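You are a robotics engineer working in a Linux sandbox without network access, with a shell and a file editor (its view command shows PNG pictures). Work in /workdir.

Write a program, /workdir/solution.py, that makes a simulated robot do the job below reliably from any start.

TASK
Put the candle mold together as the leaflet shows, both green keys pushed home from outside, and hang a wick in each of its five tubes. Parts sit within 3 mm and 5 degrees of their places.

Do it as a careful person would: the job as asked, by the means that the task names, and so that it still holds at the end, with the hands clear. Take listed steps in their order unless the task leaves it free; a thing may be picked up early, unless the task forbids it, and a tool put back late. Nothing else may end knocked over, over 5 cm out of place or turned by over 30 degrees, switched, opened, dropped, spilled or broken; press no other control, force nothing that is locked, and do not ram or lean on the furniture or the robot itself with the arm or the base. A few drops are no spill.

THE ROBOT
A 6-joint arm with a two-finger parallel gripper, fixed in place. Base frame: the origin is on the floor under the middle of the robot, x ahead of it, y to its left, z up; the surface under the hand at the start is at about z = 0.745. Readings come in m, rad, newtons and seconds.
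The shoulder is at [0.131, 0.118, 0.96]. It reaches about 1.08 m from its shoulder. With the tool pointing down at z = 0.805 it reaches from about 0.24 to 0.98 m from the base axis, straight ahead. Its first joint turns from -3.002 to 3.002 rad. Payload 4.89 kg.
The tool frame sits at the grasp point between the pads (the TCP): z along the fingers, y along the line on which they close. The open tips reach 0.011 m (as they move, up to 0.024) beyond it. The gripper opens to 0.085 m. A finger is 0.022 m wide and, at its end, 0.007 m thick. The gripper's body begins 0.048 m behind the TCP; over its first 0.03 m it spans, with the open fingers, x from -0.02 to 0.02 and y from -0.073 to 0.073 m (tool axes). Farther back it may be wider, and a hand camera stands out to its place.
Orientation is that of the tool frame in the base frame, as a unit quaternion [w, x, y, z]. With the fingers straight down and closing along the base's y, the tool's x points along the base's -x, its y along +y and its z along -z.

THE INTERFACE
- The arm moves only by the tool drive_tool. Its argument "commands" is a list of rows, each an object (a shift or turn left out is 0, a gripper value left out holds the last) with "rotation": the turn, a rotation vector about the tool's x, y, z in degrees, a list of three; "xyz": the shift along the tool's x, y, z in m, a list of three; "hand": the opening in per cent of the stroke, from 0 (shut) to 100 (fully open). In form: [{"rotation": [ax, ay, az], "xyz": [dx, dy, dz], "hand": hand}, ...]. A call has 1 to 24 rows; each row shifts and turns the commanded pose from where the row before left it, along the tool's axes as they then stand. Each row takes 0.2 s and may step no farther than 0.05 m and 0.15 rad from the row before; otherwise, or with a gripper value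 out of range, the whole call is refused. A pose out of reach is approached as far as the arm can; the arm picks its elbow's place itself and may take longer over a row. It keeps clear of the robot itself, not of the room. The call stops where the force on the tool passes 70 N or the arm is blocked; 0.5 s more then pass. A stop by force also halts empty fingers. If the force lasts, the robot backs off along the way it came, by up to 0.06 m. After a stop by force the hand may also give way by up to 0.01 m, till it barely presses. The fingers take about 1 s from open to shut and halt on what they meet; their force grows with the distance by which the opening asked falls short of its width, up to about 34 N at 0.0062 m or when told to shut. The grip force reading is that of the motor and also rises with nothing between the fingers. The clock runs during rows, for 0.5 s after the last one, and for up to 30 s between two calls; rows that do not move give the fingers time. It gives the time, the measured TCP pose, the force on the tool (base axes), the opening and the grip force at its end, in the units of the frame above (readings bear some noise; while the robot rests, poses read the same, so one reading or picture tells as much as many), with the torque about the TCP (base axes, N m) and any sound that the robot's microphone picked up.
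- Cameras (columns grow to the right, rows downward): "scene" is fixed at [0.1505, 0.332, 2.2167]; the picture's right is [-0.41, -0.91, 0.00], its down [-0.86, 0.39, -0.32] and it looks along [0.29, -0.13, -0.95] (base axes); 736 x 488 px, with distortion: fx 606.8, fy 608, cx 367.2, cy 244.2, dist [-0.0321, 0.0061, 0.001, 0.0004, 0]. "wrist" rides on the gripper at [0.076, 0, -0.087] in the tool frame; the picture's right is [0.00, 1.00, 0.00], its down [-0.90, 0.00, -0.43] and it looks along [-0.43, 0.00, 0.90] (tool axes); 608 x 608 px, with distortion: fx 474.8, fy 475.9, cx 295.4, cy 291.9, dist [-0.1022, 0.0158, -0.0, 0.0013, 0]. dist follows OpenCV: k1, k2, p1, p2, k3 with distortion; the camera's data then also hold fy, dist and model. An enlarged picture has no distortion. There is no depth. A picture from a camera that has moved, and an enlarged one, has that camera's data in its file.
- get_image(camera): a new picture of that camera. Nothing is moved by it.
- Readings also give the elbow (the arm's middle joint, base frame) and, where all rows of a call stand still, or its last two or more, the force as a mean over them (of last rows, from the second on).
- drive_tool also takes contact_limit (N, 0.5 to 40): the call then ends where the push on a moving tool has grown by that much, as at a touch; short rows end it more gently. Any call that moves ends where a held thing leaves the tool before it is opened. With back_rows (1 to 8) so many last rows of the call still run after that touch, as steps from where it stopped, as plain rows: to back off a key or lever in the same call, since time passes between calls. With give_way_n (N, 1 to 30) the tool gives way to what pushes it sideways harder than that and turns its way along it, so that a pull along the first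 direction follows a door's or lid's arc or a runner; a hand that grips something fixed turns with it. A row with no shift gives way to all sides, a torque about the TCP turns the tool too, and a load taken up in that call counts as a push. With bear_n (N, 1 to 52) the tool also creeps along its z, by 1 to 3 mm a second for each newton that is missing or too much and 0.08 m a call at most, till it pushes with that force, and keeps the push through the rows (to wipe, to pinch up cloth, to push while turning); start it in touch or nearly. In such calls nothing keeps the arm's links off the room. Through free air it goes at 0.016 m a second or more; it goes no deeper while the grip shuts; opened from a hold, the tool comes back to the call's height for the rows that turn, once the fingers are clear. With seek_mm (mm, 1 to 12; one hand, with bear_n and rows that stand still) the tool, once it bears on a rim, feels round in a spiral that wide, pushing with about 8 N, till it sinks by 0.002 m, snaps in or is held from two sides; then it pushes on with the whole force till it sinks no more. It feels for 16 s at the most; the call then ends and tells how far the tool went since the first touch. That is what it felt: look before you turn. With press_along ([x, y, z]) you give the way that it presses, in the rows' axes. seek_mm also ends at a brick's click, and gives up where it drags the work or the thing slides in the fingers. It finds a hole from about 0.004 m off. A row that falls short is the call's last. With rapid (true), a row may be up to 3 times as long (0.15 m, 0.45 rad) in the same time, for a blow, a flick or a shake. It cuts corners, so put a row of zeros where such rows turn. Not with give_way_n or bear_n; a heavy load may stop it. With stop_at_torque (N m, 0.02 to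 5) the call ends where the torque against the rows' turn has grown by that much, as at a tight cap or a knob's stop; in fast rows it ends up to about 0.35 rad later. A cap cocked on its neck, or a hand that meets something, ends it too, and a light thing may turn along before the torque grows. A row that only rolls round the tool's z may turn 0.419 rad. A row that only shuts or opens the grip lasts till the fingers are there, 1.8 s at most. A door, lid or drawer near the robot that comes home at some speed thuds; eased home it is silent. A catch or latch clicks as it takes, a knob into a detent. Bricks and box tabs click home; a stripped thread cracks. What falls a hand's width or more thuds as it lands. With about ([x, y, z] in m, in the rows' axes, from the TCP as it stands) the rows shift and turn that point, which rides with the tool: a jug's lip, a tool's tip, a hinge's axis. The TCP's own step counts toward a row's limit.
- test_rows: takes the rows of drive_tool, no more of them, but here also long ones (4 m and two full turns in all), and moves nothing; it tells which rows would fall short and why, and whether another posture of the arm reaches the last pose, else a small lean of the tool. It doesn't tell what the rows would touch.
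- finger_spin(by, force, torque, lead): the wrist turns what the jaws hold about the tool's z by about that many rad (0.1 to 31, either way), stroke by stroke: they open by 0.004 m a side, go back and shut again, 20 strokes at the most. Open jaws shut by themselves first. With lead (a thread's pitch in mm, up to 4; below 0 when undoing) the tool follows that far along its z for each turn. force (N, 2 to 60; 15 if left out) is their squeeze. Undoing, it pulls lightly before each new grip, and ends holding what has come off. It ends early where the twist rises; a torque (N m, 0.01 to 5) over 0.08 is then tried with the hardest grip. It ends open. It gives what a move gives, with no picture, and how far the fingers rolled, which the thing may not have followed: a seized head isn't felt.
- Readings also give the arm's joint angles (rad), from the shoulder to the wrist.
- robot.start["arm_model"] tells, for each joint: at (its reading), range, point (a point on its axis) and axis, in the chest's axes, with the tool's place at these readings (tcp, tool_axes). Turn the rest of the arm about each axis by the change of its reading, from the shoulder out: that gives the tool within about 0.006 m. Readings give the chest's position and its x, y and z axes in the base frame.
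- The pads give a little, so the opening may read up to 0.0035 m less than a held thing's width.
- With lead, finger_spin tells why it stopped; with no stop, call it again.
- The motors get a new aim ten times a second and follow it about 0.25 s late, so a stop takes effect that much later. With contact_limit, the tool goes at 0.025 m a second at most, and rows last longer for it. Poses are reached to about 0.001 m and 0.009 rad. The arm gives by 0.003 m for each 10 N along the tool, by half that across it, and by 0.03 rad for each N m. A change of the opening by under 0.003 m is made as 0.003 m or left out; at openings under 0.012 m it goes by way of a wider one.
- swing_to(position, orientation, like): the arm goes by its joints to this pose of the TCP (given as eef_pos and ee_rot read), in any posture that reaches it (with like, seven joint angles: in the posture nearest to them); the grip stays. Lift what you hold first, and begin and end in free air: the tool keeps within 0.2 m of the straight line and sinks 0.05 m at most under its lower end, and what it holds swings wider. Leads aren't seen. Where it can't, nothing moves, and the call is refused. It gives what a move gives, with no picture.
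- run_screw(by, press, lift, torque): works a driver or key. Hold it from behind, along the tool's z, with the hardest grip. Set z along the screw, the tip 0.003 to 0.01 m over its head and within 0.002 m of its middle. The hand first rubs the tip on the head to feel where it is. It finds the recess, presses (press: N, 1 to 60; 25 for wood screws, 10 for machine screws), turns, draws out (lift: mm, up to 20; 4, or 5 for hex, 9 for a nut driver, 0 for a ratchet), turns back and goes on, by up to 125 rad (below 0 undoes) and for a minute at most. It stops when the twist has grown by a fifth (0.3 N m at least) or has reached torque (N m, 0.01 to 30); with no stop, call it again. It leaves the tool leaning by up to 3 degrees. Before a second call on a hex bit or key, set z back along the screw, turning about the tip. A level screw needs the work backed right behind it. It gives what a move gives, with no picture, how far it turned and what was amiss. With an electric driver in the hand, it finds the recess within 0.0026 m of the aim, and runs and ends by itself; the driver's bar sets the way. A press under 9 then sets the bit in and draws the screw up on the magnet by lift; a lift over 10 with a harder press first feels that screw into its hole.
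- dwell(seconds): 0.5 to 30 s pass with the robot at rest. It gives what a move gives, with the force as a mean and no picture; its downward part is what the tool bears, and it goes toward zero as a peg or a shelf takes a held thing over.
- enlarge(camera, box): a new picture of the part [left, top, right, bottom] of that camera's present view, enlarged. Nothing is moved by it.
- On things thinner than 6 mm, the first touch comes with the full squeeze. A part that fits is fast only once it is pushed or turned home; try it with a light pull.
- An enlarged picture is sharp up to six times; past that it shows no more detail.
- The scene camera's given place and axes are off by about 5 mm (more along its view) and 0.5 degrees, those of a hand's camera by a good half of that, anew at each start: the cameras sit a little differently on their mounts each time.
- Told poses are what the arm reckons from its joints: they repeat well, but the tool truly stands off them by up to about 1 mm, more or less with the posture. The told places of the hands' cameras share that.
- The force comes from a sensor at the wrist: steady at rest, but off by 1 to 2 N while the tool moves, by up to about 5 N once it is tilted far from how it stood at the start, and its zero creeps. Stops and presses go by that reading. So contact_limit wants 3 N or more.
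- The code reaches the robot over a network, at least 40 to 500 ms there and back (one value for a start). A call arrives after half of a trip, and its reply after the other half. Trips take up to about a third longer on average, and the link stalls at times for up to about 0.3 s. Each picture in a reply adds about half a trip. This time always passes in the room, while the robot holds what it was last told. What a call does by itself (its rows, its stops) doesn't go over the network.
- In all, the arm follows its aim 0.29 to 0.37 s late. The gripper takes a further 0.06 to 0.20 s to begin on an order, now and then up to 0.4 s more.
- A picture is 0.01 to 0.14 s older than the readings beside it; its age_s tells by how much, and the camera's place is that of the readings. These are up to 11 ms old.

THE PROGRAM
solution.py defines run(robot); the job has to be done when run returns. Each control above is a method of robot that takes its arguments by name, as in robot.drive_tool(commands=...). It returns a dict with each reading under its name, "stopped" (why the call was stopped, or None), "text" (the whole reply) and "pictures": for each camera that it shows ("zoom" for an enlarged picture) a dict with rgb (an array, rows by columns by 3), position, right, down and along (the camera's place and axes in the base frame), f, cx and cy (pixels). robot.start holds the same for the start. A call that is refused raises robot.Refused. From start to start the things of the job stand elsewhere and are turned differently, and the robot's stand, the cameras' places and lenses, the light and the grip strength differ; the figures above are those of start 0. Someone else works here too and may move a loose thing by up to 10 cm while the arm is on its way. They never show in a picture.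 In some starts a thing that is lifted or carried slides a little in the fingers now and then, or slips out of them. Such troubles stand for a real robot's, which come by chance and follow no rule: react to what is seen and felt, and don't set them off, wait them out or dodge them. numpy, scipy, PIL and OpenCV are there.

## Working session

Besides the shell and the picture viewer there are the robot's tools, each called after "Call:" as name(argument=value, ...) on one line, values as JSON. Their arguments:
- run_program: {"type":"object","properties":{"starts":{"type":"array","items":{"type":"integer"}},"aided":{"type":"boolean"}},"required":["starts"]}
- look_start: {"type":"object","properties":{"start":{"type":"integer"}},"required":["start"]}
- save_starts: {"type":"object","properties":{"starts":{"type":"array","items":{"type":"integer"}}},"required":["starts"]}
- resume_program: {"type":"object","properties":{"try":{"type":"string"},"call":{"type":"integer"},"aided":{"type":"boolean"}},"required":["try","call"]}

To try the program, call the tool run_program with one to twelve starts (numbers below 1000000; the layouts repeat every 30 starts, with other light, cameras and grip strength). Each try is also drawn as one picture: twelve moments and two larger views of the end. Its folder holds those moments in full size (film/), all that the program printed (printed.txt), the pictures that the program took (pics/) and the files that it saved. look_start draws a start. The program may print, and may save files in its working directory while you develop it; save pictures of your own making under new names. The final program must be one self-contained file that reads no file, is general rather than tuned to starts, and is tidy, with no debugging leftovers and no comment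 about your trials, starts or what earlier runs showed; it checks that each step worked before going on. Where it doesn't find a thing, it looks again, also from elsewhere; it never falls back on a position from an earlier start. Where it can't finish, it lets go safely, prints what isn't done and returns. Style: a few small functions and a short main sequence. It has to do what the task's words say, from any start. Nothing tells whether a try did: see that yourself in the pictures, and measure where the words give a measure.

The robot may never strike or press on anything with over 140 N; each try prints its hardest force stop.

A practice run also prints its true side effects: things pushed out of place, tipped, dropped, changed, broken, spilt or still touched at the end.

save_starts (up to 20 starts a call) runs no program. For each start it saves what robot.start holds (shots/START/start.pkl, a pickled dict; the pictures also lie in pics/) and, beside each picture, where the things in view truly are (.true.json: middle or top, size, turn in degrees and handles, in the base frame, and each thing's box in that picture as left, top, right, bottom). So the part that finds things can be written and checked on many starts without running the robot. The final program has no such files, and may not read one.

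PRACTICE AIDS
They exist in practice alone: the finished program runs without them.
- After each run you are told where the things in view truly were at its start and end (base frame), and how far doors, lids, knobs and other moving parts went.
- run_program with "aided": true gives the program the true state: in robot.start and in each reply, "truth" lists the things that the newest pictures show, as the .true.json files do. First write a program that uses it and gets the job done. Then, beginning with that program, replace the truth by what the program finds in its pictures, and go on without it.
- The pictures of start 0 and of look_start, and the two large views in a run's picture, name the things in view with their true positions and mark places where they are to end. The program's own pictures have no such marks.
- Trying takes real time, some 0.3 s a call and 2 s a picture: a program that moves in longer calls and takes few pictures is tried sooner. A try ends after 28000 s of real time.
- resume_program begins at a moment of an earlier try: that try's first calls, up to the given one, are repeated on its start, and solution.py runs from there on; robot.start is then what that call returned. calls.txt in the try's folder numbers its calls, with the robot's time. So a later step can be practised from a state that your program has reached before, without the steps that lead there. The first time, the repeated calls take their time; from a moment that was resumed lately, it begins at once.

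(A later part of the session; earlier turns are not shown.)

Call:
run_program(starts=[0,2,3,4,5,8,11,12,13,19,25,28], aided=true)

```text
start 0: the program ran to its end; ended at 68 s after 36 calls; force stops 0; side effects: none; picture: runs/008_start0/film.png
truly, at the start (base frame, m): soapstone mold base middle [0.583, 0.112, 0.754], turned 82.0 degrees; rubber tip cup middle [0.591, 0.442, 0.765], turned -157.0 degrees; tin candle tube middle [0.769, 0.534, 0.765], turned 127.0 degrees; waxed wick middle [0.718, -0.098, 0.82], turned 6.0 degrees; rubber tip cup middle [0.506, 0.476, 0.753], turned -94.0 degrees; tin candle tube middle [0.528, 0.326, 0.81], turned -81.0 degrees; waxed wick middle [0.723, -0.147, 0.82], turned 6.0 degrees; rubber tip cup middle [0.598, 0.371, 0.765], turned 88.0 degrees; tin candle tube middle [0.572, 0.299, 0.81], turned 89.0 degrees; waxed wick middle [0.728, -0.197, 0.82], turned 6.0 degrees; rubber tip cup middle [0.54, 0.394, 0.765], turned -19.0 degrees; tin candle tube middle [0.667, 0.418, 0.81], turned -152.0 degrees; waxed wick middle [0.733, -0.247, 0.82], turned 6.0 degrees; rubber tip cup middle [0.64, 0.32, 0.765], turned -90.0 degrees; tin candle tube middle [0.72, 0.32, 0.814], turned -90.0 degrees; waxed wick middle [0.738, -0.297, 0.82], turned 6.0 degrees
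truly, at the end (base frame, m): soapstone mold base middle [0.583, 0.112, 0.754], turned 82.0 degrees; rubber tip cup middle [0.591, 0.442, 0.765], turned -157.0 degrees; tin candle tube middle [0.769, 0.534, 0.765], turned 127.0 degrees; waxed wick middle [0.718, -0.098, 0.82], turned 6.0 degrees; rubber tip cup middle [0.506, 0.476, 0.753], turned -94.0 degrees; tin candle tube middle [0.528, 0.326, 0.81], turned -81.0 degrees; waxed wick middle [0.723, -0.147, 0.82], turned 6.0 degrees; rubber tip cup middle [0.598, 0.371, 0.765], turned 88.0 degrees; tin candle tube middle [0.572, 0.299, 0.81], turned 89.0 degrees; waxed wick middle [0.728, -0.197, 0.82], turned 6.0 degrees; rubber tip cup middle [0.54, 0.394, 0.765], turned -19.0 degrees; tin candle tube middle [0.667, 0.418, 0.81], turned -152.0 degrees; waxed wick middle [0.733, -0.247, 0.82], turned 6.0 degrees; rubber tip cup middle [0.64, 0.32, 0.765], turned -90.0 degrees; tin candle tube middle [0.72, 0.32, 0.814], turned -90.0 degrees; waxed wick middle [0.738, -0.297, 0.82], turned 6.0 degrees
tube tray 0.7568037 [0.7180736  0.42297994 0.757     ]
off None (np.float64(0.0032824905615993554), np.float64(0.42069195311945085))

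start 2: the program ran to its end; ended at 67 s after 36 calls; force stops 0; side effects: none; picture: runs/008_start2/film.png
truly, at the start (base frame, m): soapstone mold base middle [0.589, 0.091, 0.754], turned -27.0 degrees; rubber tip cup middle [0.64, 0.52, 0.765], turned -90.0 degrees; tin candle tube middle [0.72, 0.52, 0.814], turned -90.0 degrees; waxed wick middle [0.728, -0.121, 0.82], turned -3.0 degrees; rubber tip cup middle [0.472, 0.409, 0.753], turned 44.0 degrees; tin candle tube middle [0.672, 0.382, 0.81], turned -138.0 degrees; waxed wick middle [0.725, -0.171, 0.82], turned -3.0 degrees; rubber tip cup middle [0.626, 0.444, 0.765], turned -63.0 degrees; tin candle tube middle [0.72, 0.42, 0.814], turned -90.0 degrees; waxed wick middle [0.723, -0.221, 0.82], turned -3.0 degrees; rubber tip cup middle [0.509, 0.361, 0.758], turned -52.0 degrees; tin candle tube middle [0.583, 0.29, 0.81], turned -74.0 degrees; waxed wick middle [0.721, -0.271, 0.82], turned -3.0 degrees; rubber tip cup middle [0.64, 0.32, 0.765], turned -90.0 degrees; tin candle tube middle [0.695, 0.354, 0.769], turned 78.0 degrees; waxed wick middle [0.718, -0.321, 0.82], turned -3.0 degrees
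truly, at the end (base frame, m): soapstone mold base middle [0.589, 0.091, 0.754], turned -27.0 degrees; rubber tip cup middle [0.64, 0.52, 0.765], turned -90.0 degrees; tin candle tube middle [0.72, 0.52, 0.814], turned -90.0 degrees; waxed wick middle [0.728, -0.121, 0.82], turned -3.0 degrees; rubber tip cup middle [0.472, 0.409, 0.753], turned 44.0 degrees; tin candle tube middle [0.672, 0.382, 0.81], turned -138.0 degrees; waxed wick middle [0.725, -0.171, 0.82], turned -3.0 degrees; rubber tip cup middle [0.626, 0.444, 0.765], turned -63.0 degrees; tin candle tube middle [0.72, 0.42, 0.814], turned -90.0 degrees; waxed wick middle [0.723, -0.221, 0.82], turned -3.0 degrees; rubber tip cup middle [0.509, 0.361, 0.758], turned -52.0 degrees; tin candle tube middle [0.583, 0.29, 0.81], turned -74.0 degrees; waxed wick middle [0.721, -0.271, 0.82], turned -3.0 degrees; rubber tip cup middle [0.64, 0.32, 0.765], turned -90.0 degrees; tin candle tube middle [0.695, 0.354, 0.769], turned 78.0 degrees; waxed wick middle [0.718, -0.321, 0.82], turned -3.0 degrees
tube tray 0.70525396 [0.72116723 0.41402413 0.757     ]

start 3: the program ran to its end; ended at 69 s after 36 calls; force stops 0; side effects: none; picture: runs/008_start3/film.png
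truly, at the start (base frame, m): soapstone mold base middle [0.589, 0.099, 0.754], turned 8.0 degrees; rubber tip cup middle [0.469, 0.47, 0.753], turned 65.0 degrees; tin candle tube middle [0.73, 0.565, 0.814], turned -92.0 degrees; waxed wick middle [0.716, -0.051, 0.82], turned 0.0 degrees; rubber tip cup middle [0.649, 0.555, 0.765], turned 143.0 degrees; tin candle tube middle [0.674, 0.374, 0.81], turned -173.0 degrees; waxed wick middle [0.715, -0.101, 0.82], turned 0.0 degrees; rubber tip cup middle [0.566, 0.513, 0.765], turned -178.0 degrees; tin candle tube middle [0.68, 0.464, 0.81], turned -168.0 degrees; waxed wick middle [0.715, -0.151, 0.82], turned 0.0 degrees; rubber tip cup middle [0.644, 0.418, 0.765], turned -92.0 degrees; tin candle tube middle [0.538, 0.373, 0.81], turned 41.0 degrees; waxed wick middle [0.715, -0.201, 0.82], turned 0.0 degrees; rubber tip cup middle [0.621, 0.377, 0.765], turned -119.0 degrees; tin candle tube middle [0.723, 0.365, 0.814], turned -92.0 degrees; waxed wick middle [0.715, -0.251, 0.82], turned 0.0 degrees
truly, at the end (base frame, m): soapstone mold base middle [0.589, 0.099, 0.754], turned 8.0 degrees; rubber tip cup middle [0.469, 0.47, 0.753], turned 65.0 degrees; tin candle tube middle [0.73, 0.565, 0.814], turned -92.0 degrees; waxed wick middle [0.716, -0.051, 0.82], turned 0.0 degrees; rubber tip cup middle [0.649, 0.555, 0.765], turned 143.0 degrees; tin candle tube middle [0.674, 0.374, 0.81], turned -173.0 degrees; waxed wick middle [0.715, -0.101, 0.82], turned 0.0 degrees; rubber tip cup middle [0.566, 0.513, 0.765], turned -178.0 degrees; tin candle tube middle [0.68, 0.464, 0.81], turned -168.0 degrees; waxed wick middle [0.715, -0.151, 0.82], turned 0.0 degrees; rubber tip cup middle [0.644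, 0.418, 0.765], turned -92.0 degrees; tin candle tube middle [0.538, 0.373, 0.81], turned 41.0 degrees; waxed wick middle [0.715, -0.201, 0.82], turned 0.0 degrees; rubber tip cup middle [0.621, 0.377, 0.765], turned -119.0 degrees; tin candle tube middle [0.723, 0.365, 0.814], turned -92.0 degrees; waxed wick middle [0.715, -0.251, 0.82], turned 0.0 degrees
tube tray 0.74904823 [0.72423915 0.46833769 0.757     ]
off None (np.float64(0.0033239150849885928), np.float64(0.47527576400786475))

start 4: the program ran to its end; ended at 66 s after 36 calls; force stops 0; side effects: none; picture: runs/008_start4/film.png
truly, at the start (base frame, m): soapstone mold base middle [0.609, 0.114, 0.754], turned -18.0 degrees; rubber tip cup middle [0.64, 0.47, 0.765], turned -90.0 degrees; tin candle tube middle [0.72, 0.47, 0.814], turned -90.0 degrees; waxed wick middle [0.692, -0.139, 0.82], turned 18.0 degrees; rubber tip cup middle [0.505, 0.378, 0.757], turned 88.0 degrees; tin candle tube middle [0.68, 0.422, 0.81], turned -86.0 degrees; waxed wick middle [0.708, -0.186, 0.82], turned 18.0 degrees; rubber tip cup middle [0.64, 0.37, 0.765], turned -90.0 degrees; tin candle tube middle [0.72, 0.37, 0.814], turned -90.0 degrees; waxed wick middle [0.724, -0.234, 0.82], turned 18.0 degrees; rubber tip cup middle [0.484, 0.443, 0.753], turned 102.0 degrees; tin candle tube middle [0.72, 0.32, 0.814], turned -90.0 degrees; waxed wick middle [0.739, -0.281, 0.82], turned 18.0 degrees; rubber tip cup middle [0.613, 0.249, 0.765], turned -169.0 degrees; tin candle tube middle [0.665, 0.319, 0.81], turned -101.0 degrees; waxed wick middle [0.755, -0.329, 0.82], turned 18.0 degrees
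truly, at the end (base frame, m): soapstone mold base middle [0.609, 0.114, 0.754], turned -18.0 degrees; rubber tip cup middle [0.64, 0.47, 0.765], turned -90.0 degrees; tin candle tube middle [0.72, 0.47, 0.814], turned -90.0 degrees; waxed wick middle [0.692, -0.139, 0.82], turned 18.0 degrees; rubber tip cup middle [0.505, 0.378, 0.757], turned 88.0 degrees; tin candle tube middle [0.68, 0.422, 0.81], turned -86.0 degrees; waxed wick middle [0.708, -0.186, 0.82], turned 18.0 degrees; rubber tip cup middle [0.64, 0.37, 0.765], turned -90.0 degrees; tin candle tube middle [0.72, 0.37, 0.814], turned -90.0 degrees; waxed wick middle [0.724, -0.234, 0.82], turned 18.0 degrees; rubber tip cup middle [0.484, 0.443, 0.753], turned 102.0 degrees; tin candle tube middle [0.72, 0.32, 0.814], turned -90.0 degrees; waxed wick middle [0.739, -0.281, 0.82], turned 18.0 degrees; rubber tip cup middle [0.613, 0.249, 0.765], turned -169.0 degrees; tin candle tube middle [0.665, 0.319, 0.81], turned -101.0 degrees; waxed wick middle [0.755, -0.329, 0.82], turned 18.0 degrees
tube tray 0.5561927 [0.72449915 0.36716341 0.757     ]

start 5: the program ran to its end; ended at 72 s after 37 calls; force stops 0; side effects: none; picture: runs/008_start5/film.png
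truly, at the start (base frame, m): soapstone mold base middle [0.448, 0.589, 0.754], turned 53.0 degrees; rubber tip cup middle [0.078, 0.722, 0.753], turned -34.0 degrees; tin candle tube middle [0.154, 0.908, 0.81], turned -94.0 degrees; waxed wick middle [0.678, 0.521, 0.82], turned 40.0 degrees; rubber tip cup middle [0.13, 0.776, 0.765], turned 146.0 degrees; tin candle tube middle [0.215, 0.867, 0.81], turned -105.0 degrees; waxed wick middle [0.71, 0.483, 0.82], turned 40.0 degrees; rubber tip cup middle [0.138, 0.715, 0.753], turned -141.0 degrees; tin candle tube middle [0.227, 0.691, 0.81], turned 12.0 degrees; waxed wick middle [0.743, 0.445, 0.82], turned 40.0 degrees; rubber tip cup middle [0.229, 0.776, 0.765], turned -5.0 degrees; tin candle tube middle [0.262, 0.839, 0.81], turned -133.0 degrees; waxed wick middle [0.775, 0.407, 0.82], turned 40.0 degrees; rubber tip cup middle [0.297, 0.779, 0.765], turned 134.0 degrees; tin candle tube middle [0.354, 0.806, 0.814], turned -45.0 degrees; waxed wick middle [0.807, 0.368, 0.82], turned 40.0 degrees
truly, at the end (base frame, m): soapstone mold base middle [0.448, 0.589, 0.754], turned 53.0 degrees; rubber tip cup middle [0.078, 0.722, 0.753], turned -34.0 degrees; tin candle tube middle [0.154, 0.908, 0.81], turned -94.0 degrees; waxed wick middle [0.678, 0.521, 0.82], turned 40.0 degrees; rubber tip cup middle [0.13, 0.776, 0.765], turned 146.0 degrees; tin candle tube middle [0.215, 0.867, 0.81], turned -105.0 degrees; waxed wick middle [0.71, 0.483, 0.82], turned 40.0 degrees; rubber tip cup middle [0.138, 0.715, 0.753], turned -141.0 degrees; tin candle tube middle [0.227, 0.691, 0.81], turned 12.0 degrees; waxed wick middle [0.743, 0.445, 0.82], turned 40.0 degrees; rubber tip cup middle [0.229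, 0.776, 0.765], turned -5.0 degrees; tin candle tube middle [0.262, 0.839, 0.81], turned -133.0 degrees; waxed wick middle [0.775, 0.407, 0.82], turned 40.0 degrees; rubber tip cup middle [0.297, 0.779, 0.765], turned 134.0 degrees; tin candle tube middle [0.354, 0.806, 0.814], turned -45.0 degrees; waxed wick middle [0.807, 0.368, 0.82], turned 40.0 degrees
tube tray 0.74844426 [0.28423615 0.87853354 0.757     ]

start 8: the program ran to its end; ended at 62 s after 37 calls; force stops 0; side effects: none; picture: runs/008_start8/film.png
truly, at the start (base frame, m): soapstone mold base middle [0.488, 0.49, 0.754], turned 85.0 degrees; rubber tip cup middle [0.167, 0.686, 0.757], turned 130.0 degrees; tin candle tube middle [0.195, 0.809, 0.81], turned 27.0 degrees; waxed wick middle [0.717, 0.446, 0.82], turned 46.0 degrees; rubber tip cup middle [0.233, 0.756, 0.765], turned 113.0 degrees; tin candle tube middle [0.31, 0.764, 0.81], turned 47.0 degrees; waxed wick middle [0.753, 0.411, 0.82], turned 46.0 degrees; rubber tip cup middle [0.256, 0.803, 0.765], turned -148.0 degrees; tin candle tube middle [0.354, 0.806, 0.814], turned -45.0 degrees; waxed wick middle [0.789, 0.377, 0.82], turned 46.0 degrees; rubber tip cup middle [0.211, 0.587, 0.753], turned -147.0 degrees; tin candle tube middle [0.368, 0.689, 0.81], turned -100.0 degrees; waxed wick middle [0.825, 0.342, 0.82], turned 46.0 degrees; rubber tip cup middle [0.346, 0.641, 0.765], turned 82.0 degrees; tin candle tube middle [0.424, 0.735, 0.814], turned -45.0 degrees; waxed wick middle [0.861, 0.307, 0.82], turned 46.0 degrees
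truly, at the end (base frame, m): soapstone mold base middle [0.488, 0.49, 0.754], turned 85.0 degrees; rubber tip cup middle [0.167, 0.686, 0.757], turned 130.0 degrees; tin candle tube middle [0.195, 0.809, 0.81], turned 27.0 degrees; waxed wick middle [0.717, 0.446, 0.82], turned 46.0 degrees; rubber tip cup middle [0.233, 0.756, 0.765], turned 113.0 degrees; tin candle tube middle [0.31, 0.764, 0.81], turned 47.0 degrees; waxed wick middle [0.753, 0.411, 0.82], turned 46.0 degrees; rubber tip cup middle [0.256, 0.803, 0.765], turned -148.0 degrees; tin candle tube middle [0.354, 0.806, 0.814], turned -45.0 degrees; waxed wick middle [0.789, 0.377, 0.82], turned 46.0 degrees; rubber tip cup middle [0.211, 0.587, 0.753], turned -147.0 degrees; tin candle tube middle [0.368, 0.689, 0.81], turned -100.0 degrees; waxed wick middle [0.825, 0.342, 0.82], turned 46.0 degrees; rubber tip cup middle [0.346, 0.641, 0.765], turned 82.0 degrees; tin candle tube middle [0.424, 0.735, 0.814], turned -45.0 degrees; waxed wick middle [0.861, 0.307, 0.82], turned 46.0 degrees
tube tray 0.7048138 [0.35378914 0.8042662  0.757     ]
off None (np.float64(0.0033142632342034887), np.float64(0.41220024068932937))

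start 11: the program ran to its end; ended at 62 s after 36 calls; force stops 0; side effects: none; picture: runs/008_start11/film.png
truly, at the start (base frame, m): soapstone mold base middle [0.579, -0.169, 0.754], turned 169.0 degrees; rubber tip cup middle [0.579, 0.106, 0.765], turned 46.0 degrees; tin candle tube middle [0.722, 0.219, 0.814], turned -92.0 degrees; waxed wick middle [0.688, -0.368, 0.82], turned 13.0 degrees; rubber tip cup middle [0.627, 0.065, 0.765], turned 93.0 degrees; tin candle tube middle [0.655, 0.004, 0.81], turned 117.0 degrees; waxed wick middle [0.7, -0.417, 0.82], turned 13.0 degrees; rubber tip cup middle [0.505, 0.102, 0.757], turned -92.0 degrees; tin candle tube middle [0.676, 0.168, 0.81], turned 168.0 degrees; waxed wick middle [0.712, -0.466, 0.82], turned 13.0 degrees; rubber tip cup middle [0.507, 0.16, 0.753], turned -5.0 degrees; tin candle tube middle [0.72, 0.07, 0.814], turned -90.0 degrees; waxed wick middle [0.723, -0.514, 0.82], turned 13.0 degrees; rubber tip cup middle [0.569, -0.006, 0.765], turned -46.0 degrees; tin candle tube middle [0.72, 0.02, 0.814], turned -90.0 degrees; waxed wick middle [0.735, -0.563, 0.82], turned 13.0 degrees
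truly, at the end (base frame, m): soapstone mold base middle [0.579, -0.169, 0.754], turned 169.0 degrees; rubber tip cup middle [0.579, 0.106, 0.765], turned 46.0 degrees; tin candle tube middle [0.722, 0.219, 0.814], turned -92.0 degrees; waxed wick middle [0.688, -0.368, 0.82], turned 13.0 degrees; rubber tip cup middle [0.627, 0.065, 0.765], turned 93.0 degrees; tin candle tube middle [0.655, 0.004, 0.81], turned 117.0 degrees; waxed wick middle [0.7, -0.417, 0.82], turned 13.0 degrees; rubber tip cup middle [0.505, 0.102, 0.757], turned -92.0 degrees; tin candle tube middle [0.676, 0.168, 0.81], turned 168.0 degrees; waxed wick middle [0.712, -0.466, 0.82], turned 13.0 degrees; rubber tip cup middle [0.507, 0.16, 0.753], turned -5.0 degrees; tin candle tube middle [0.72, 0.07, 0.814], turned -90.0 degrees; waxed wick middle [0.723, -0.514, 0.82], turned 13.0 degrees; rubber tip cup middle [0.569, -0.006, 0.765], turned -46.0 degrees; tin candle tube middle [0.72, 0.02, 0.814], turned -90.0 degrees; waxed wick middle [0.735, -0.563, 0.82], turned 13.0 degrees
tube tray 0.6122205 [0.71905681 0.11863296 0.757     ]

start 12: the program ran to its end; ended at 58 s after 36 calls; force stops 0; side effects: none; picture: runs/008_start12/film.png
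truly, at the start (base frame, m): soapstone mold base middle [0.614, -0.138, 0.754], turned -6.0 degrees; rubber tip cup middle [0.53, 0.101, 0.765], turned 116.0 degrees; tin candle tube middle [0.72, 0.22, 0.814], turned -90.0 degrees; waxed wick middle [0.702, -0.369, 0.82], turned 7.0 degrees; rubber tip cup middle [0.594, 0.145, 0.765], turned -1.0 degrees; tin candle tube middle [0.674, -0.001, 0.81], turned 32.0 degrees; waxed wick middle [0.708, -0.419, 0.82], turned 7.0 degrees; rubber tip cup middle [0.49, 0.174, 0.753], turned 5.0 degrees; tin candle tube middle [0.622, 0.014, 0.81], turned -155.0 degrees; waxed wick middle [0.715, -0.468, 0.82], turned 7.0 degrees; rubber tip cup middle [0.617, 0.096, 0.765], turned -53.0 degrees; tin candle tube middle [0.694, 0.06, 0.769], turned -94.0 degrees; waxed wick middle [0.721, -0.518, 0.82], turned 7.0 degrees; rubber tip cup middle [0.51, 0.039, 0.758], turned -52.0 degrees; tin candle tube middle [0.57, -0.011, 0.81], turned 41.0 degrees; waxed wick middle [0.728, -0.568, 0.82], turned 7.0 degrees
truly, at the end (base frame, m): soapstone mold base middle [0.614, -0.138, 0.754], turned -6.0 degrees; rubber tip cup middle [0.53, 0.101, 0.765], turned 116.0 degrees; tin candle tube middle [0.72, 0.22, 0.814], turned -90.0 degrees; waxed wick middle [0.702, -0.369, 0.82], turned 7.0 degrees; rubber tip cup middle [0.594, 0.145, 0.765], turned -1.0 degrees; tin candle tube middle [0.674, -0.001, 0.81], turned 32.0 degrees; waxed wick middle [0.708, -0.419, 0.82], turned 7.0 degrees; rubber tip cup middle [0.49, 0.174, 0.753], turned 5.0 degrees; tin candle tube middle [0.622, 0.014, 0.81], turned -155.0 degrees; waxed wick middle [0.715, -0.468, 0.82], turned 7.0 degrees; rubber tip cup middle [0.617, 0.096, 0.765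], turned -53.0 degrees; tin candle tube middle [0.694, 0.06, 0.769], turned -94.0 degrees; waxed wick middle [0.721, -0.518, 0.82], turned 7.0 degrees; rubber tip cup middle [0.51, 0.039, 0.758], turned -52.0 degrees; tin candle tube middle [0.57, -0.011, 0.81], turned 41.0 degrees; waxed wick middle [0.728, -0.568, 0.82], turned 7.0 degrees
tube tray 0.80229515 [0.72510473 0.1216546  0.757     ]

start 13: the program ran to its end; ended at 65 s after 36 calls; force stops 0; side effects: none; picture: runs/008_start13/film.png
truly, at the start (base frame, m): soapstone mold base middle [0.65, -0.184, 0.754], turned -4.0 degrees; rubber tip cup middle [0.498, 0.284, 0.753], turned -135.0 degrees; tin candle tube middle [0.696, 0.295, 0.769], turned 89.0 degrees; waxed wick middle [0.729, -0.32, 0.82], turned -2.0 degrees; rubber tip cup middle [0.611, 0.205, 0.765], turned -53.0 degrees; tin candle tube middle [0.67, 0.214, 0.81], turned 11.0 degrees; waxed wick middle [0.726, -0.37, 0.82], turned -2.0 degrees; rubber tip cup middle [0.506, 0.226, 0.753], turned -94.0 degrees; tin candle tube middle [0.72, 0.22, 0.814], turned -90.0 degrees; waxed wick middle [0.724, -0.42, 0.82], turned -2.0 degrees; rubber tip cup middle [0.463, 0.226, 0.753], turned -122.0 degrees; tin candle tube middle [0.545, 0.126, 0.81], turned 84.0 degrees; waxed wick middle [0.722, -0.47, 0.82], turned -2.0 degrees; rubber tip cup middle [0.647, 0.105, 0.765], turned 20.0 degrees; tin candle tube middle [0.601, 0.156, 0.81], turned 34.0 degrees; waxed wick middle [0.72, -0.52, 0.82], turned -2.0 degrees
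truly, at the end (base frame, m): soapstone mold base middle [0.65, -0.184, 0.754], turned -4.0 degrees; rubber tip cup middle [0.498, 0.284, 0.753], turned -135.0 degrees; tin candle tube middle [0.696, 0.295, 0.769], turned 89.0 degrees; waxed wick middle [0.729, -0.32, 0.82], turned -2.0 degrees; rubber tip cup middle [0.611, 0.205, 0.765], turned -53.0 degrees; tin candle tube middle [0.67, 0.214, 0.81], turned 11.0 degrees; waxed wick middle [0.726, -0.37, 0.82], turned -2.0 degrees; rubber tip cup middle [0.506, 0.226, 0.753], turned -94.0 degrees; tin candle tube middle [0.72, 0.22, 0.814], turned -90.0 degrees; waxed wick middle [0.724, -0.42, 0.82], turned -2.0 degrees; rubber tip cup middle [0.463, 0.226, 0.753], turned -122.0 degrees; tin candle tube middle [0.545, 0.126, 0.81], turned 84.0 degrees; waxed wick middle [0.722, -0.47, 0.82], turned -2.0 degrees; rubber tip cup middle [0.647, 0.105, 0.765], turned 20.0 degrees; tin candle tube middle [0.601, 0.156, 0.81], turned 34.0 degrees; waxed wick middle [0.72, -0.52, 0.82], turned -2.0 degrees
tube tray 0.7123728 [0.71949946 0.22161266 0.757     ]

start 19: the program ran to its end; ended at 73 s after 36 calls; force stops 0; side effects: none; picture: runs/008_start19/film.png
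truly, at the start (base frame, m): soapstone mold base middle [0.717, 0.006, 0.754], turned -25.0 degrees; rubber tip cup middle [0.714, 0.273, 0.765], turned -144.0 degrees; tin candle tube middle [0.777, 0.317, 0.81], turned 180.0 degrees; waxed wick middle [0.82, -0.211, 0.82], turned -3.0 degrees; rubber tip cup middle [0.74, 0.37, 0.765], turned -90.0 degrees; tin candle tube middle [0.82, 0.37, 0.814], turned -90.0 degrees; waxed wick middle [0.817, -0.261, 0.82], turned -3.0 degrees; rubber tip cup middle [0.583, 0.27, 0.753], turned 17.0 degrees; tin candle tube middle [0.657, 0.25, 0.81], turned -66.0 degrees; waxed wick middle [0.814, -0.311, 0.82], turned -3.0 degrees; rubber tip cup middle [0.605, 0.315, 0.753], turned 12.0 degrees; tin candle tube middle [0.82, 0.27, 0.814], turned -90.0 degrees; waxed wick middle [0.811, -0.361, 0.82], turned -3.0 degrees; rubber tip cup middle [0.762, 0.224, 0.765], turned 166.0 degrees; tin candle tube middle [0.82, 0.22, 0.814], turned -90.0 degrees; waxed wick middle [0.809, -0.411, 0.82], turned -3.0 degrees
truly, at the end (base frame, m): soapstone mold base middle [0.717, 0.006, 0.754], turned -25.0 degrees; rubber tip cup middle [0.714, 0.273, 0.765], turned -144.0 degrees; tin candle tube middle [0.777, 0.317, 0.81], turned 180.0 degrees; waxed wick middle [0.82, -0.211, 0.82], turned -3.0 degrees; rubber tip cup middle [0.74, 0.37, 0.765], turned -90.0 degrees; tin candle tube middle [0.82, 0.37, 0.814], turned -90.0 degrees; waxed wick middle [0.817, -0.261, 0.82], turned -3.0 degrees; rubber tip cup middle [0.583, 0.27, 0.753], turned 17.0 degrees; tin candle tube middle [0.657, 0.25, 0.81], turned -66.0 degrees; waxed wick middle [0.814, -0.311, 0.82], turned -3.0 degrees; rubber tip cup middle [0.605, 0.315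, 0.753], turned 12.0 degrees; tin candle tube middle [0.82, 0.27, 0.814], turned -90.0 degrees; waxed wick middle [0.811, -0.361, 0.82], turned -3.0 degrees; rubber tip cup middle [0.762, 0.224, 0.765], turned 166.0 degrees; tin candle tube middle [0.82, 0.22, 0.814], turned -90.0 degrees; waxed wick middle [0.809, -0.411, 0.82], turned -3.0 degrees
tube tray 0.7390336 [0.81738803 0.31916852 0.757     ]

start 25: the program ran to its end; ended at 72 s after 36 calls; force stops 0; side effects: none; picture: runs/008_start25/film.png
truly, at the start (base frame, m): soapstone mold base middle [0.653, 0.099, 0.754], turned -135.0 degrees; rubber tip cup middle [0.64, 0.52, 0.765], turned -90.0 degrees; tin candle tube middle [0.465, 0.472, 0.757], turned -75.0 degrees; waxed wick middle [0.739, -0.128, 0.82], turned -6.0 degrees; rubber tip cup middle [0.628, 0.476, 0.765], turned -173.0 degrees; tin candle tube middle [0.679, 0.471, 0.81], turned -48.0 degrees; waxed wick middle [0.734, -0.177, 0.82], turned -6.0 degrees; rubber tip cup middle [0.504, 0.411, 0.753], turned 3.0 degrees; tin candle tube middle [0.693, 0.422, 0.769], turned -100.0 degrees; waxed wick middle [0.728, -0.227, 0.82], turned -6.0 degrees; rubber tip cup middle [0.627, 0.362, 0.765], turned -66.0 degrees; tin candle tube middle [0.576, 0.338, 0.81], turned 166.0 degrees; waxed wick middle [0.723, -0.277, 0.82], turned -6.0 degrees; rubber tip cup middle [0.671, 0.294, 0.765], turned -44.0 degrees; tin candle tube middle [0.588, 0.533, 0.81], turned 144.0 degrees; waxed wick middle [0.718, -0.327, 0.82], turned -6.0 degrees
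truly, at the end (base frame, m): soapstone mold base middle [0.653, 0.099, 0.754], turned -135.0 degrees; rubber tip cup middle [0.64, 0.52, 0.765], turned -90.0 degrees; tin candle tube middle [0.465, 0.472, 0.757], turned -75.0 degrees; waxed wick middle [0.739, -0.128, 0.82], turned -6.0 degrees; rubber tip cup middle [0.628, 0.476, 0.765], turned -173.0 degrees; tin candle tube middle [0.679, 0.471, 0.81], turned -48.0 degrees; waxed wick middle [0.734, -0.177, 0.82], turned -6.0 degrees; rubber tip cup middle [0.504, 0.411, 0.753], turned 3.0 degrees; tin candle tube middle [0.693, 0.422, 0.769], turned -100.0 degrees; waxed wick middle [0.728, -0.227, 0.82], turned -6.0 degrees; rubber tip cup middle [0.627, 0.362, 0.765], turned -66.0 degrees; tin candle tube middle [0.576, 0.338, 0.81], turned 166.0 degrees; waxed wick middle [0.723, -0.277, 0.82], turned -6.0 degrees; rubber tip cup middle [0.671, 0.294, 0.765], turned -44.0 degrees; tin candle tube middle [0.588, 0.533, 0.81], turned 144.0 degrees; waxed wick middle [0.718, -0.327, 0.82], turned -6.0 degrees
tube tray 0.879887 [0.71967857 0.41958568 0.757     ]
off None (np.float64(0.003994401900556373), np.float64(0.248863874035798))

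start 28: the program ran to its end; ended at 59 s after 36 calls; force stops 0; side effects: none; picture: runs/008_start28/film.png
truly, at the start (base frame, m): soapstone mold base middle [0.627, 0.066, 0.754], turned -112.0 degrees; rubber tip cup middle [0.658, 0.384, 0.765], turned 72.0 degrees; tin candle tube middle [0.72, 0.47, 0.814], turned -90.0 degrees; waxed wick middle [0.717, -0.141, 0.82], turned 1.0 degrees; rubber tip cup middle [0.555, 0.381, 0.765], turned -164.0 degrees; tin candle tube middle [0.72, 0.42, 0.814], turned -90.0 degrees; waxed wick middle [0.718, -0.191, 0.82], turned 1.0 degrees; rubber tip cup middle [0.606, 0.359, 0.765], turned 114.0 degrees; tin candle tube middle [0.699, 0.313, 0.769], turned -94.0 degrees; waxed wick middle [0.719, -0.241, 0.82], turned 1.0 degrees; rubber tip cup middle [0.56, 0.334, 0.765], turned 83.0 degrees; tin candle tube middle [0.595, 0.243, 0.81], turned 3.0 degrees; waxed wick middle [0.719, -0.291, 0.82], turned 1.0 degrees; rubber tip cup middle [0.568, 0.287, 0.765], turned 145.0 degrees; tin candle tube middle [0.72, 0.37, 0.814], turned -82.0 degrees; waxed wick middle [0.72, -0.341, 0.82], turned 1.0 degrees
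truly, at the end (base frame, m): soapstone mold base middle [0.627, 0.066, 0.754], turned -112.0 degrees; rubber tip cup middle [0.658, 0.384, 0.765], turned 72.0 degrees; tin candle tube middle [0.72, 0.47, 0.814], turned -90.0 degrees; waxed wick middle [0.717, -0.141, 0.82], turned 1.0 degrees; rubber tip cup middle [0.555, 0.381, 0.765], turned -164.0 degrees; tin candle tube middle [0.72, 0.42, 0.814], turned -90.0 degrees; waxed wick middle [0.718, -0.191, 0.82], turned 1.0 degrees; rubber tip cup middle [0.606, 0.359, 0.765], turned 114.0 degrees; tin candle tube middle [0.699, 0.313, 0.769], turned -94.0 degrees; waxed wick middle [0.719, -0.241, 0.82], turned 1.0 degrees; rubber tip cup middle [0.56, 0.334, 0.765], turned 83.0 degrees; tin candle tube middle [0.595, 0.243, 0.81], turned 3.0 degrees; waxed wick middle [0.719, -0.291, 0.82], turned 1.0 degrees; rubber tip cup middle [0.568, 0.287, 0.765], turned 145.0 degrees; tin candle tube middle [0.72, 0.37, 0.814], turned -82.0 degrees; waxed wick middle [0.72, -0.341, 0.82], turned 1.0 degrees
tube tray 0.66584975 [0.72429607 0.37127548 0.757     ]
off None (np.float64(0.003220208922108074), np.float64(0.5409029709001473))
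```

```bash
cd /workdir && ls && wc -l src/*
```

```text
build.sh
collect.py
dev.py
lib0.py
meas.py
mont.py
pics
runs
sheet.py
shots
solution.py
src
start0
t.py
tr.py
v
  152 src/a_geo.py
   76 src/b_models.py
  149 src/c_view.py
   55 src/d_find.py
  129 src/e_arm.py
  561 total
```

```bash
cd /workdir && cat src/a_geo.py src/b_models.py
```

```text
import copy
import functools
import itertools

import cv2
import numpy as np
from scipy import fft
from scipy.optimize import least_squares
from scipy.spatial import ConvexHull
from scipy.spatial.transform import Rotation

MM = 0.001
UP = np.array([0.0, 0.0, 1.0])


# ---------------------------------------------------------------- poses (4 x 4 matrices)

def pose(p=(0, 0, 0), rot=None):
    T = np.eye(4)
    T[:3, 3] = p
    if rot is not None:
        T[:3, :3] = rot
    return T


def turn(axis, degrees):
    return pose(rot=Rotation.from_euler(axis, degrees, degrees=True).as_matrix())


def shift(x=0.0, y=0.0, z=0.0):
    return pose((x, y, z))


def twist(v):
    """The pose for a shift v[:3] and a rotation vector v[3:]."""
    return pose(v[:3], cv2.Rodrigues(np.array(v[3:], float))[0])


def inv(T):
    return pose(-T[:3, :3].T @ T[:3, 3], T[:3, :3].T)


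def apply(T, points):
    return np.asarray(points) @ T[:3, :3].T + T[:3, 3]


def unit(v):
    return v / (np.linalg.norm(v, axis=-1, keepdims=True) + 1e-12)


def heading(v):
    return np.degrees(np.arctan2(v[1], v[0]))


def angle(a, b):
    return np.degrees(np.arccos(np.clip(unit(a) @ unit(b), -1, 1)))


def gap(A, B):
    """The distance (m) and the turn (degrees) between two poses."""
    cosine = (np.trace(A[:3, :3].T @ B[:3, :3]) - 1) / 2
    return np.linalg.norm(A[:3, 3] - B[:3, 3]), np.degrees(np.arccos(np.clip(cosine, -1, 1)))


def frame(p, z, x):
    """The pose at p with the given z axis and its x axis as near to x as can be."""
    z = unit(np.asarray(z, float))
    y = unit(np.cross(z, x))
    return pose(p, np.column_stack([np.cross(y, z), y, z]))


# ---------------------------------------------------------------- shapes (sizes in mm)

def box(x, y, z, bevel=0.0):
    """The corners of a box with the given ranges and bevelled edges."""
    corners = np.array(list(itertools.product(x, y, z)), float)
    inward = np.sign(corners.mean(0) - corners) * bevel
    return np.vstack([corners + inward * (1 - keep) for keep in np.eye(3)])


def ring(r, z, x=0.0, y=0.0, n=32):
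    a = np.arange(n) * 2 * np.pi / n
    return np.column_stack([x + r * np.cos(a), y + r * np.sin(a), np.full(n, float(z))])


def lathe(*radii_and_heights):
    return np.vstack([ring(r, z) for r, z in radii_and_heights])


def oblong(half_x, half_y, z, x=0.0, y=0.0):
    return np.array([[x + i * half_x, y + j * half_y, z] for i, j in ((1, 1), (-1, 1), (-1, -1), (1, -1))], float)


def along_edge(a, b, spacing):
    n = max(1, round(np.linalg.norm(b - a) / spacing))
    return a + np.outer((np.arange(n) + 0.5) / n, b - a)


class Shape:
    """Convex solids and the rims of holes in their faces, with points sampled along all edges."""

    def __init__(self, solids, rims=(), spacing=2.0):
        self.solids = [np.asarray(s, float) * MM for s in solids]
        self.corners = np.vstack(self.solids)
        self.middle = (self.corners.min(0) + self.corners.max(0)) / 2
        self.radius = np.linalg.norm(self.corners - self.middle, axis=1).max()
        hulls = [ConvexHull(s) for s in self.solids]
        self.planes = [np.unique(h.equations.round(7), axis=0) for h in hulls]
        self.faces = np.vstack(self.planes).T.astype(np.float32)
        self.firsts = np.cumsum([0] + [len(q) for q in self.planes[:-1]])
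        rows = [row for i, hull in enumerate(hulls) for row in self.hull_edges(i, hull, spacing * MM)]
        for loop, normal in rims:
            for a, b in zip(loop * MM, np.roll(loop * MM, 1, 0)):
                rows += [(p, unit(b - a), normal, normal, np.ones(3)) for p in along_edge(a, b, spacing * MM)]
        self.points, self.tangents, self.left, self.right, rim = np.array(rows, float).transpose(1, 0, 2)
        self.rim = rim[:, 0] > 0
        self.crease = self.rim | ((self.left * self.right).sum(1) < 0.5)

    def hull_edges(self, index, hull, spacing):
        others = self.planes[:index] + self.planes[index + 1:]
        for i, neighbours in enumerate(hull.neighbors):
            for k, j in enumerate(neighbours):
                left, right = hull.equations[i, :3], hull.equations[j, :3]
                if j > i and left @ right < 0.9999:
                    a, b = hull.points[np.delete(hull.simplices[i], k)]
                    for p in along_edge(a, b, spacing):
                        if all((q[:, :3] @ p + q[:, 3]).max() > 1e-5 for q in others):
                            yield p, unit(b - a), left, right, np.zeros(3)

    def distance(self, points):
        """A lower bound of each point's distance to the shape (in its frame), negative inside."""
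        heights = self.faces[:3].T @ points.T.astype(np.float32) + self.faces[3][:, None]
        return np.min([part.max(0) for part in np.split(heights, self.firsts[1:])], axis=0)

    def grown(self, margin):
        """A copy that hides what lies within the margin, too."""
        other = copy.copy(self)
        other.planes = [q - (0, 0, 0, margin) for q in self.planes]
        other.radius = self.radius + 2 * margin
        return other

    def hides(self, points, eye, slack=0.4 * MM):
        """Which points the shape hides from the eye (all in its frame)."""
        rays = unit(eye - points)
        hidden = np.zeros(len(points), bool)
        for q in self.planes:
            rate = rays @ q[:, :3].T
            rate[np.abs(rate) < 1e-9] = 1e-9
            t = -(points @ q[:, :3].T + q[:, 3]) / rate
            enter = np.where(rate < 0, t, 0).max(1).clip(0)
            hidden |= np.where(rate > 0, t, np.inf).min(1) > enter + slack
        return hidden


# ---------------------------------------------------------------- the things of the job

TABLE = 0.745
BOARD = TABLE + 12 * MM
PITCH = (-72, -36, 0, 36, 72)
ENDS = (-108, 108)
RACK = (-100, -50, 0, 50, 100)


def tray(hole, holder):
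    """A board with a five-hole rack along its back and a holder for a post; z = 0 is the board's top."""
    return Shape([box((-200, 35), (-140, 140), (-12, 0)), box((-22, 22), (-135, 135), (90, 98)),
                  box((-22, 22), (125, 135), (0, 90)), box((-22, 22), (-135, -125), (0, 90)),
                  box((-185, -135), (holder - 22, holder + 22), (0, 17))],
                 [(ring(hole, 98, 0, y), UP) for y in RACK], 4)


def key_hole(side):
    loop = [(6 * side, y, z) for y, z in ((-4.5, 90), (4.5, 90), (4.5, 99.8), (-4.5, 99.8))]
    return np.array(loop, float), np.array([side, 0.0, 0.0])


SHAPES = {
    "base": Shape([box((-135, 135), (-50, 50), (-18, 0), 1.2)],
                  [(ring(13.2, -1.2, x), UP) for x in PITCH] + [(oblong(7.5, 13.5, 0, x), UP) for x in ENDS], 3),
    "plate": Shape([box((-134, 134), (-28, 28), (-10, 0), 1)],
                   [(ring(12, -1, x), UP) for x in PITCH] + [(oblong(6.6, 13.55, 0, x), UP) for x in ENDS], 3),
    "cup": Shape([lathe((11.5, 0), (12.5, 1), (12.5, 16))], [(ring(10.8, 16), UP)], 2.5),
    "post": Shape([box((-11, 11), (-18, 18), (0, 80), 0.8),
                   np.vstack([oblong(7, 13, 0), oblong(7, 13, -10), oblong(5, 11, -12)]),
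                   np.vstack([oblong(6, 13, 80), oblong(6, 13, 110), oblong(3, 10, 113)])],
                  [key_hole(1), key_hole(-1)], 2),
    "key": Shape([box((-12.4, 0), (-7, 7), (0, 20), 1),
                  np.vstack([box((0, 20), (-4, 4), (0.2, 8.3)), box((20, 22), (-2, 2), (0.2, 6.3))])], spacing=1),
    "tube": Shape([lathe((4, 0), (11, 16), (11, 94)), lathe((13.5, 94), (13.5, 106))], [(ring(11.3, 106), UP)], 3),
    "wick": Shape([box((-15, 15), (-4.5, 4.5), (0, 14.3), 1.5), np.vstack([ring(1.3, 0, n=8), ring(1.3, -85, n=8)])]),
    "tube tray": tray(12, 80),
    "wick tray": tray(10, -80),
    "leaflet": Shape([apply(turn("y", 30), box((0, 3), (-210, 210), (0, 300)))], spacing=8),
}


# ---------------------------------------------------------------- the hand

LENS = shift(76.3 * MM, 0, -86.6 * MM) @ turn("z", 90) @ turn("x", -25.49)
STROKE = 85 * MM


def fingertip(width):
    """How far the fingertips reach beyond the TCP at this opening."""
    return (np.sqrt(57.5 ** 2 - (width / MM / 2 - 5.7) ** 2) - 33) * MM


def prism(half_x, *corners):
    return np.array([(x, y, z) for x in (-half_x, half_x) for y, z in corners], float)


@functools.lru_cache(maxsize=None)
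def hand_shape(width_mm, fingers_only=False):
    h, t = width_mm / 2, fingertip(width_mm * MM) / MM
    finger = [box((-11, 11), (h, h + 7), (t - 38, t)),
              prism(8, (h + 7, t - 5), (h + 12.5, t - 9), (h + 12.5, t - 40), (h + 7, t - 40)),
              prism(20, (h + 1, t - 40), (h + 7, t - 35), (h + 14, t - 40), (20, -80), (7, -77)),
              prism(14, (h + 10, t - 35), (h + 28, t - 40), (h + 33, t - 46), (69, -65), (69, -93), (30, -90))]
    solids = finger + [s * (1, -1, 1) for s in finger]
    solids.append(prism(21, (-22, -48), (22, -48), (44, -75), (44, -90), (-44, -90), (-44, -75)))
    if not fingers_only:
        solids += [np.vstack([ring(41, z, n=12) for z in (-80, -200)]), box((-52, -20), (-19, 19), (-117, -76)),
                   box((60, 101), (-17, 17), (-124, -78)), box((35, 60), (-7, 7), (-125, -98))]
    return Shape(solids, spacing=6)


def hand_at(width, fingers_only=False):
    return hand_shape(int(round(width / MM)), fingers_only)
```

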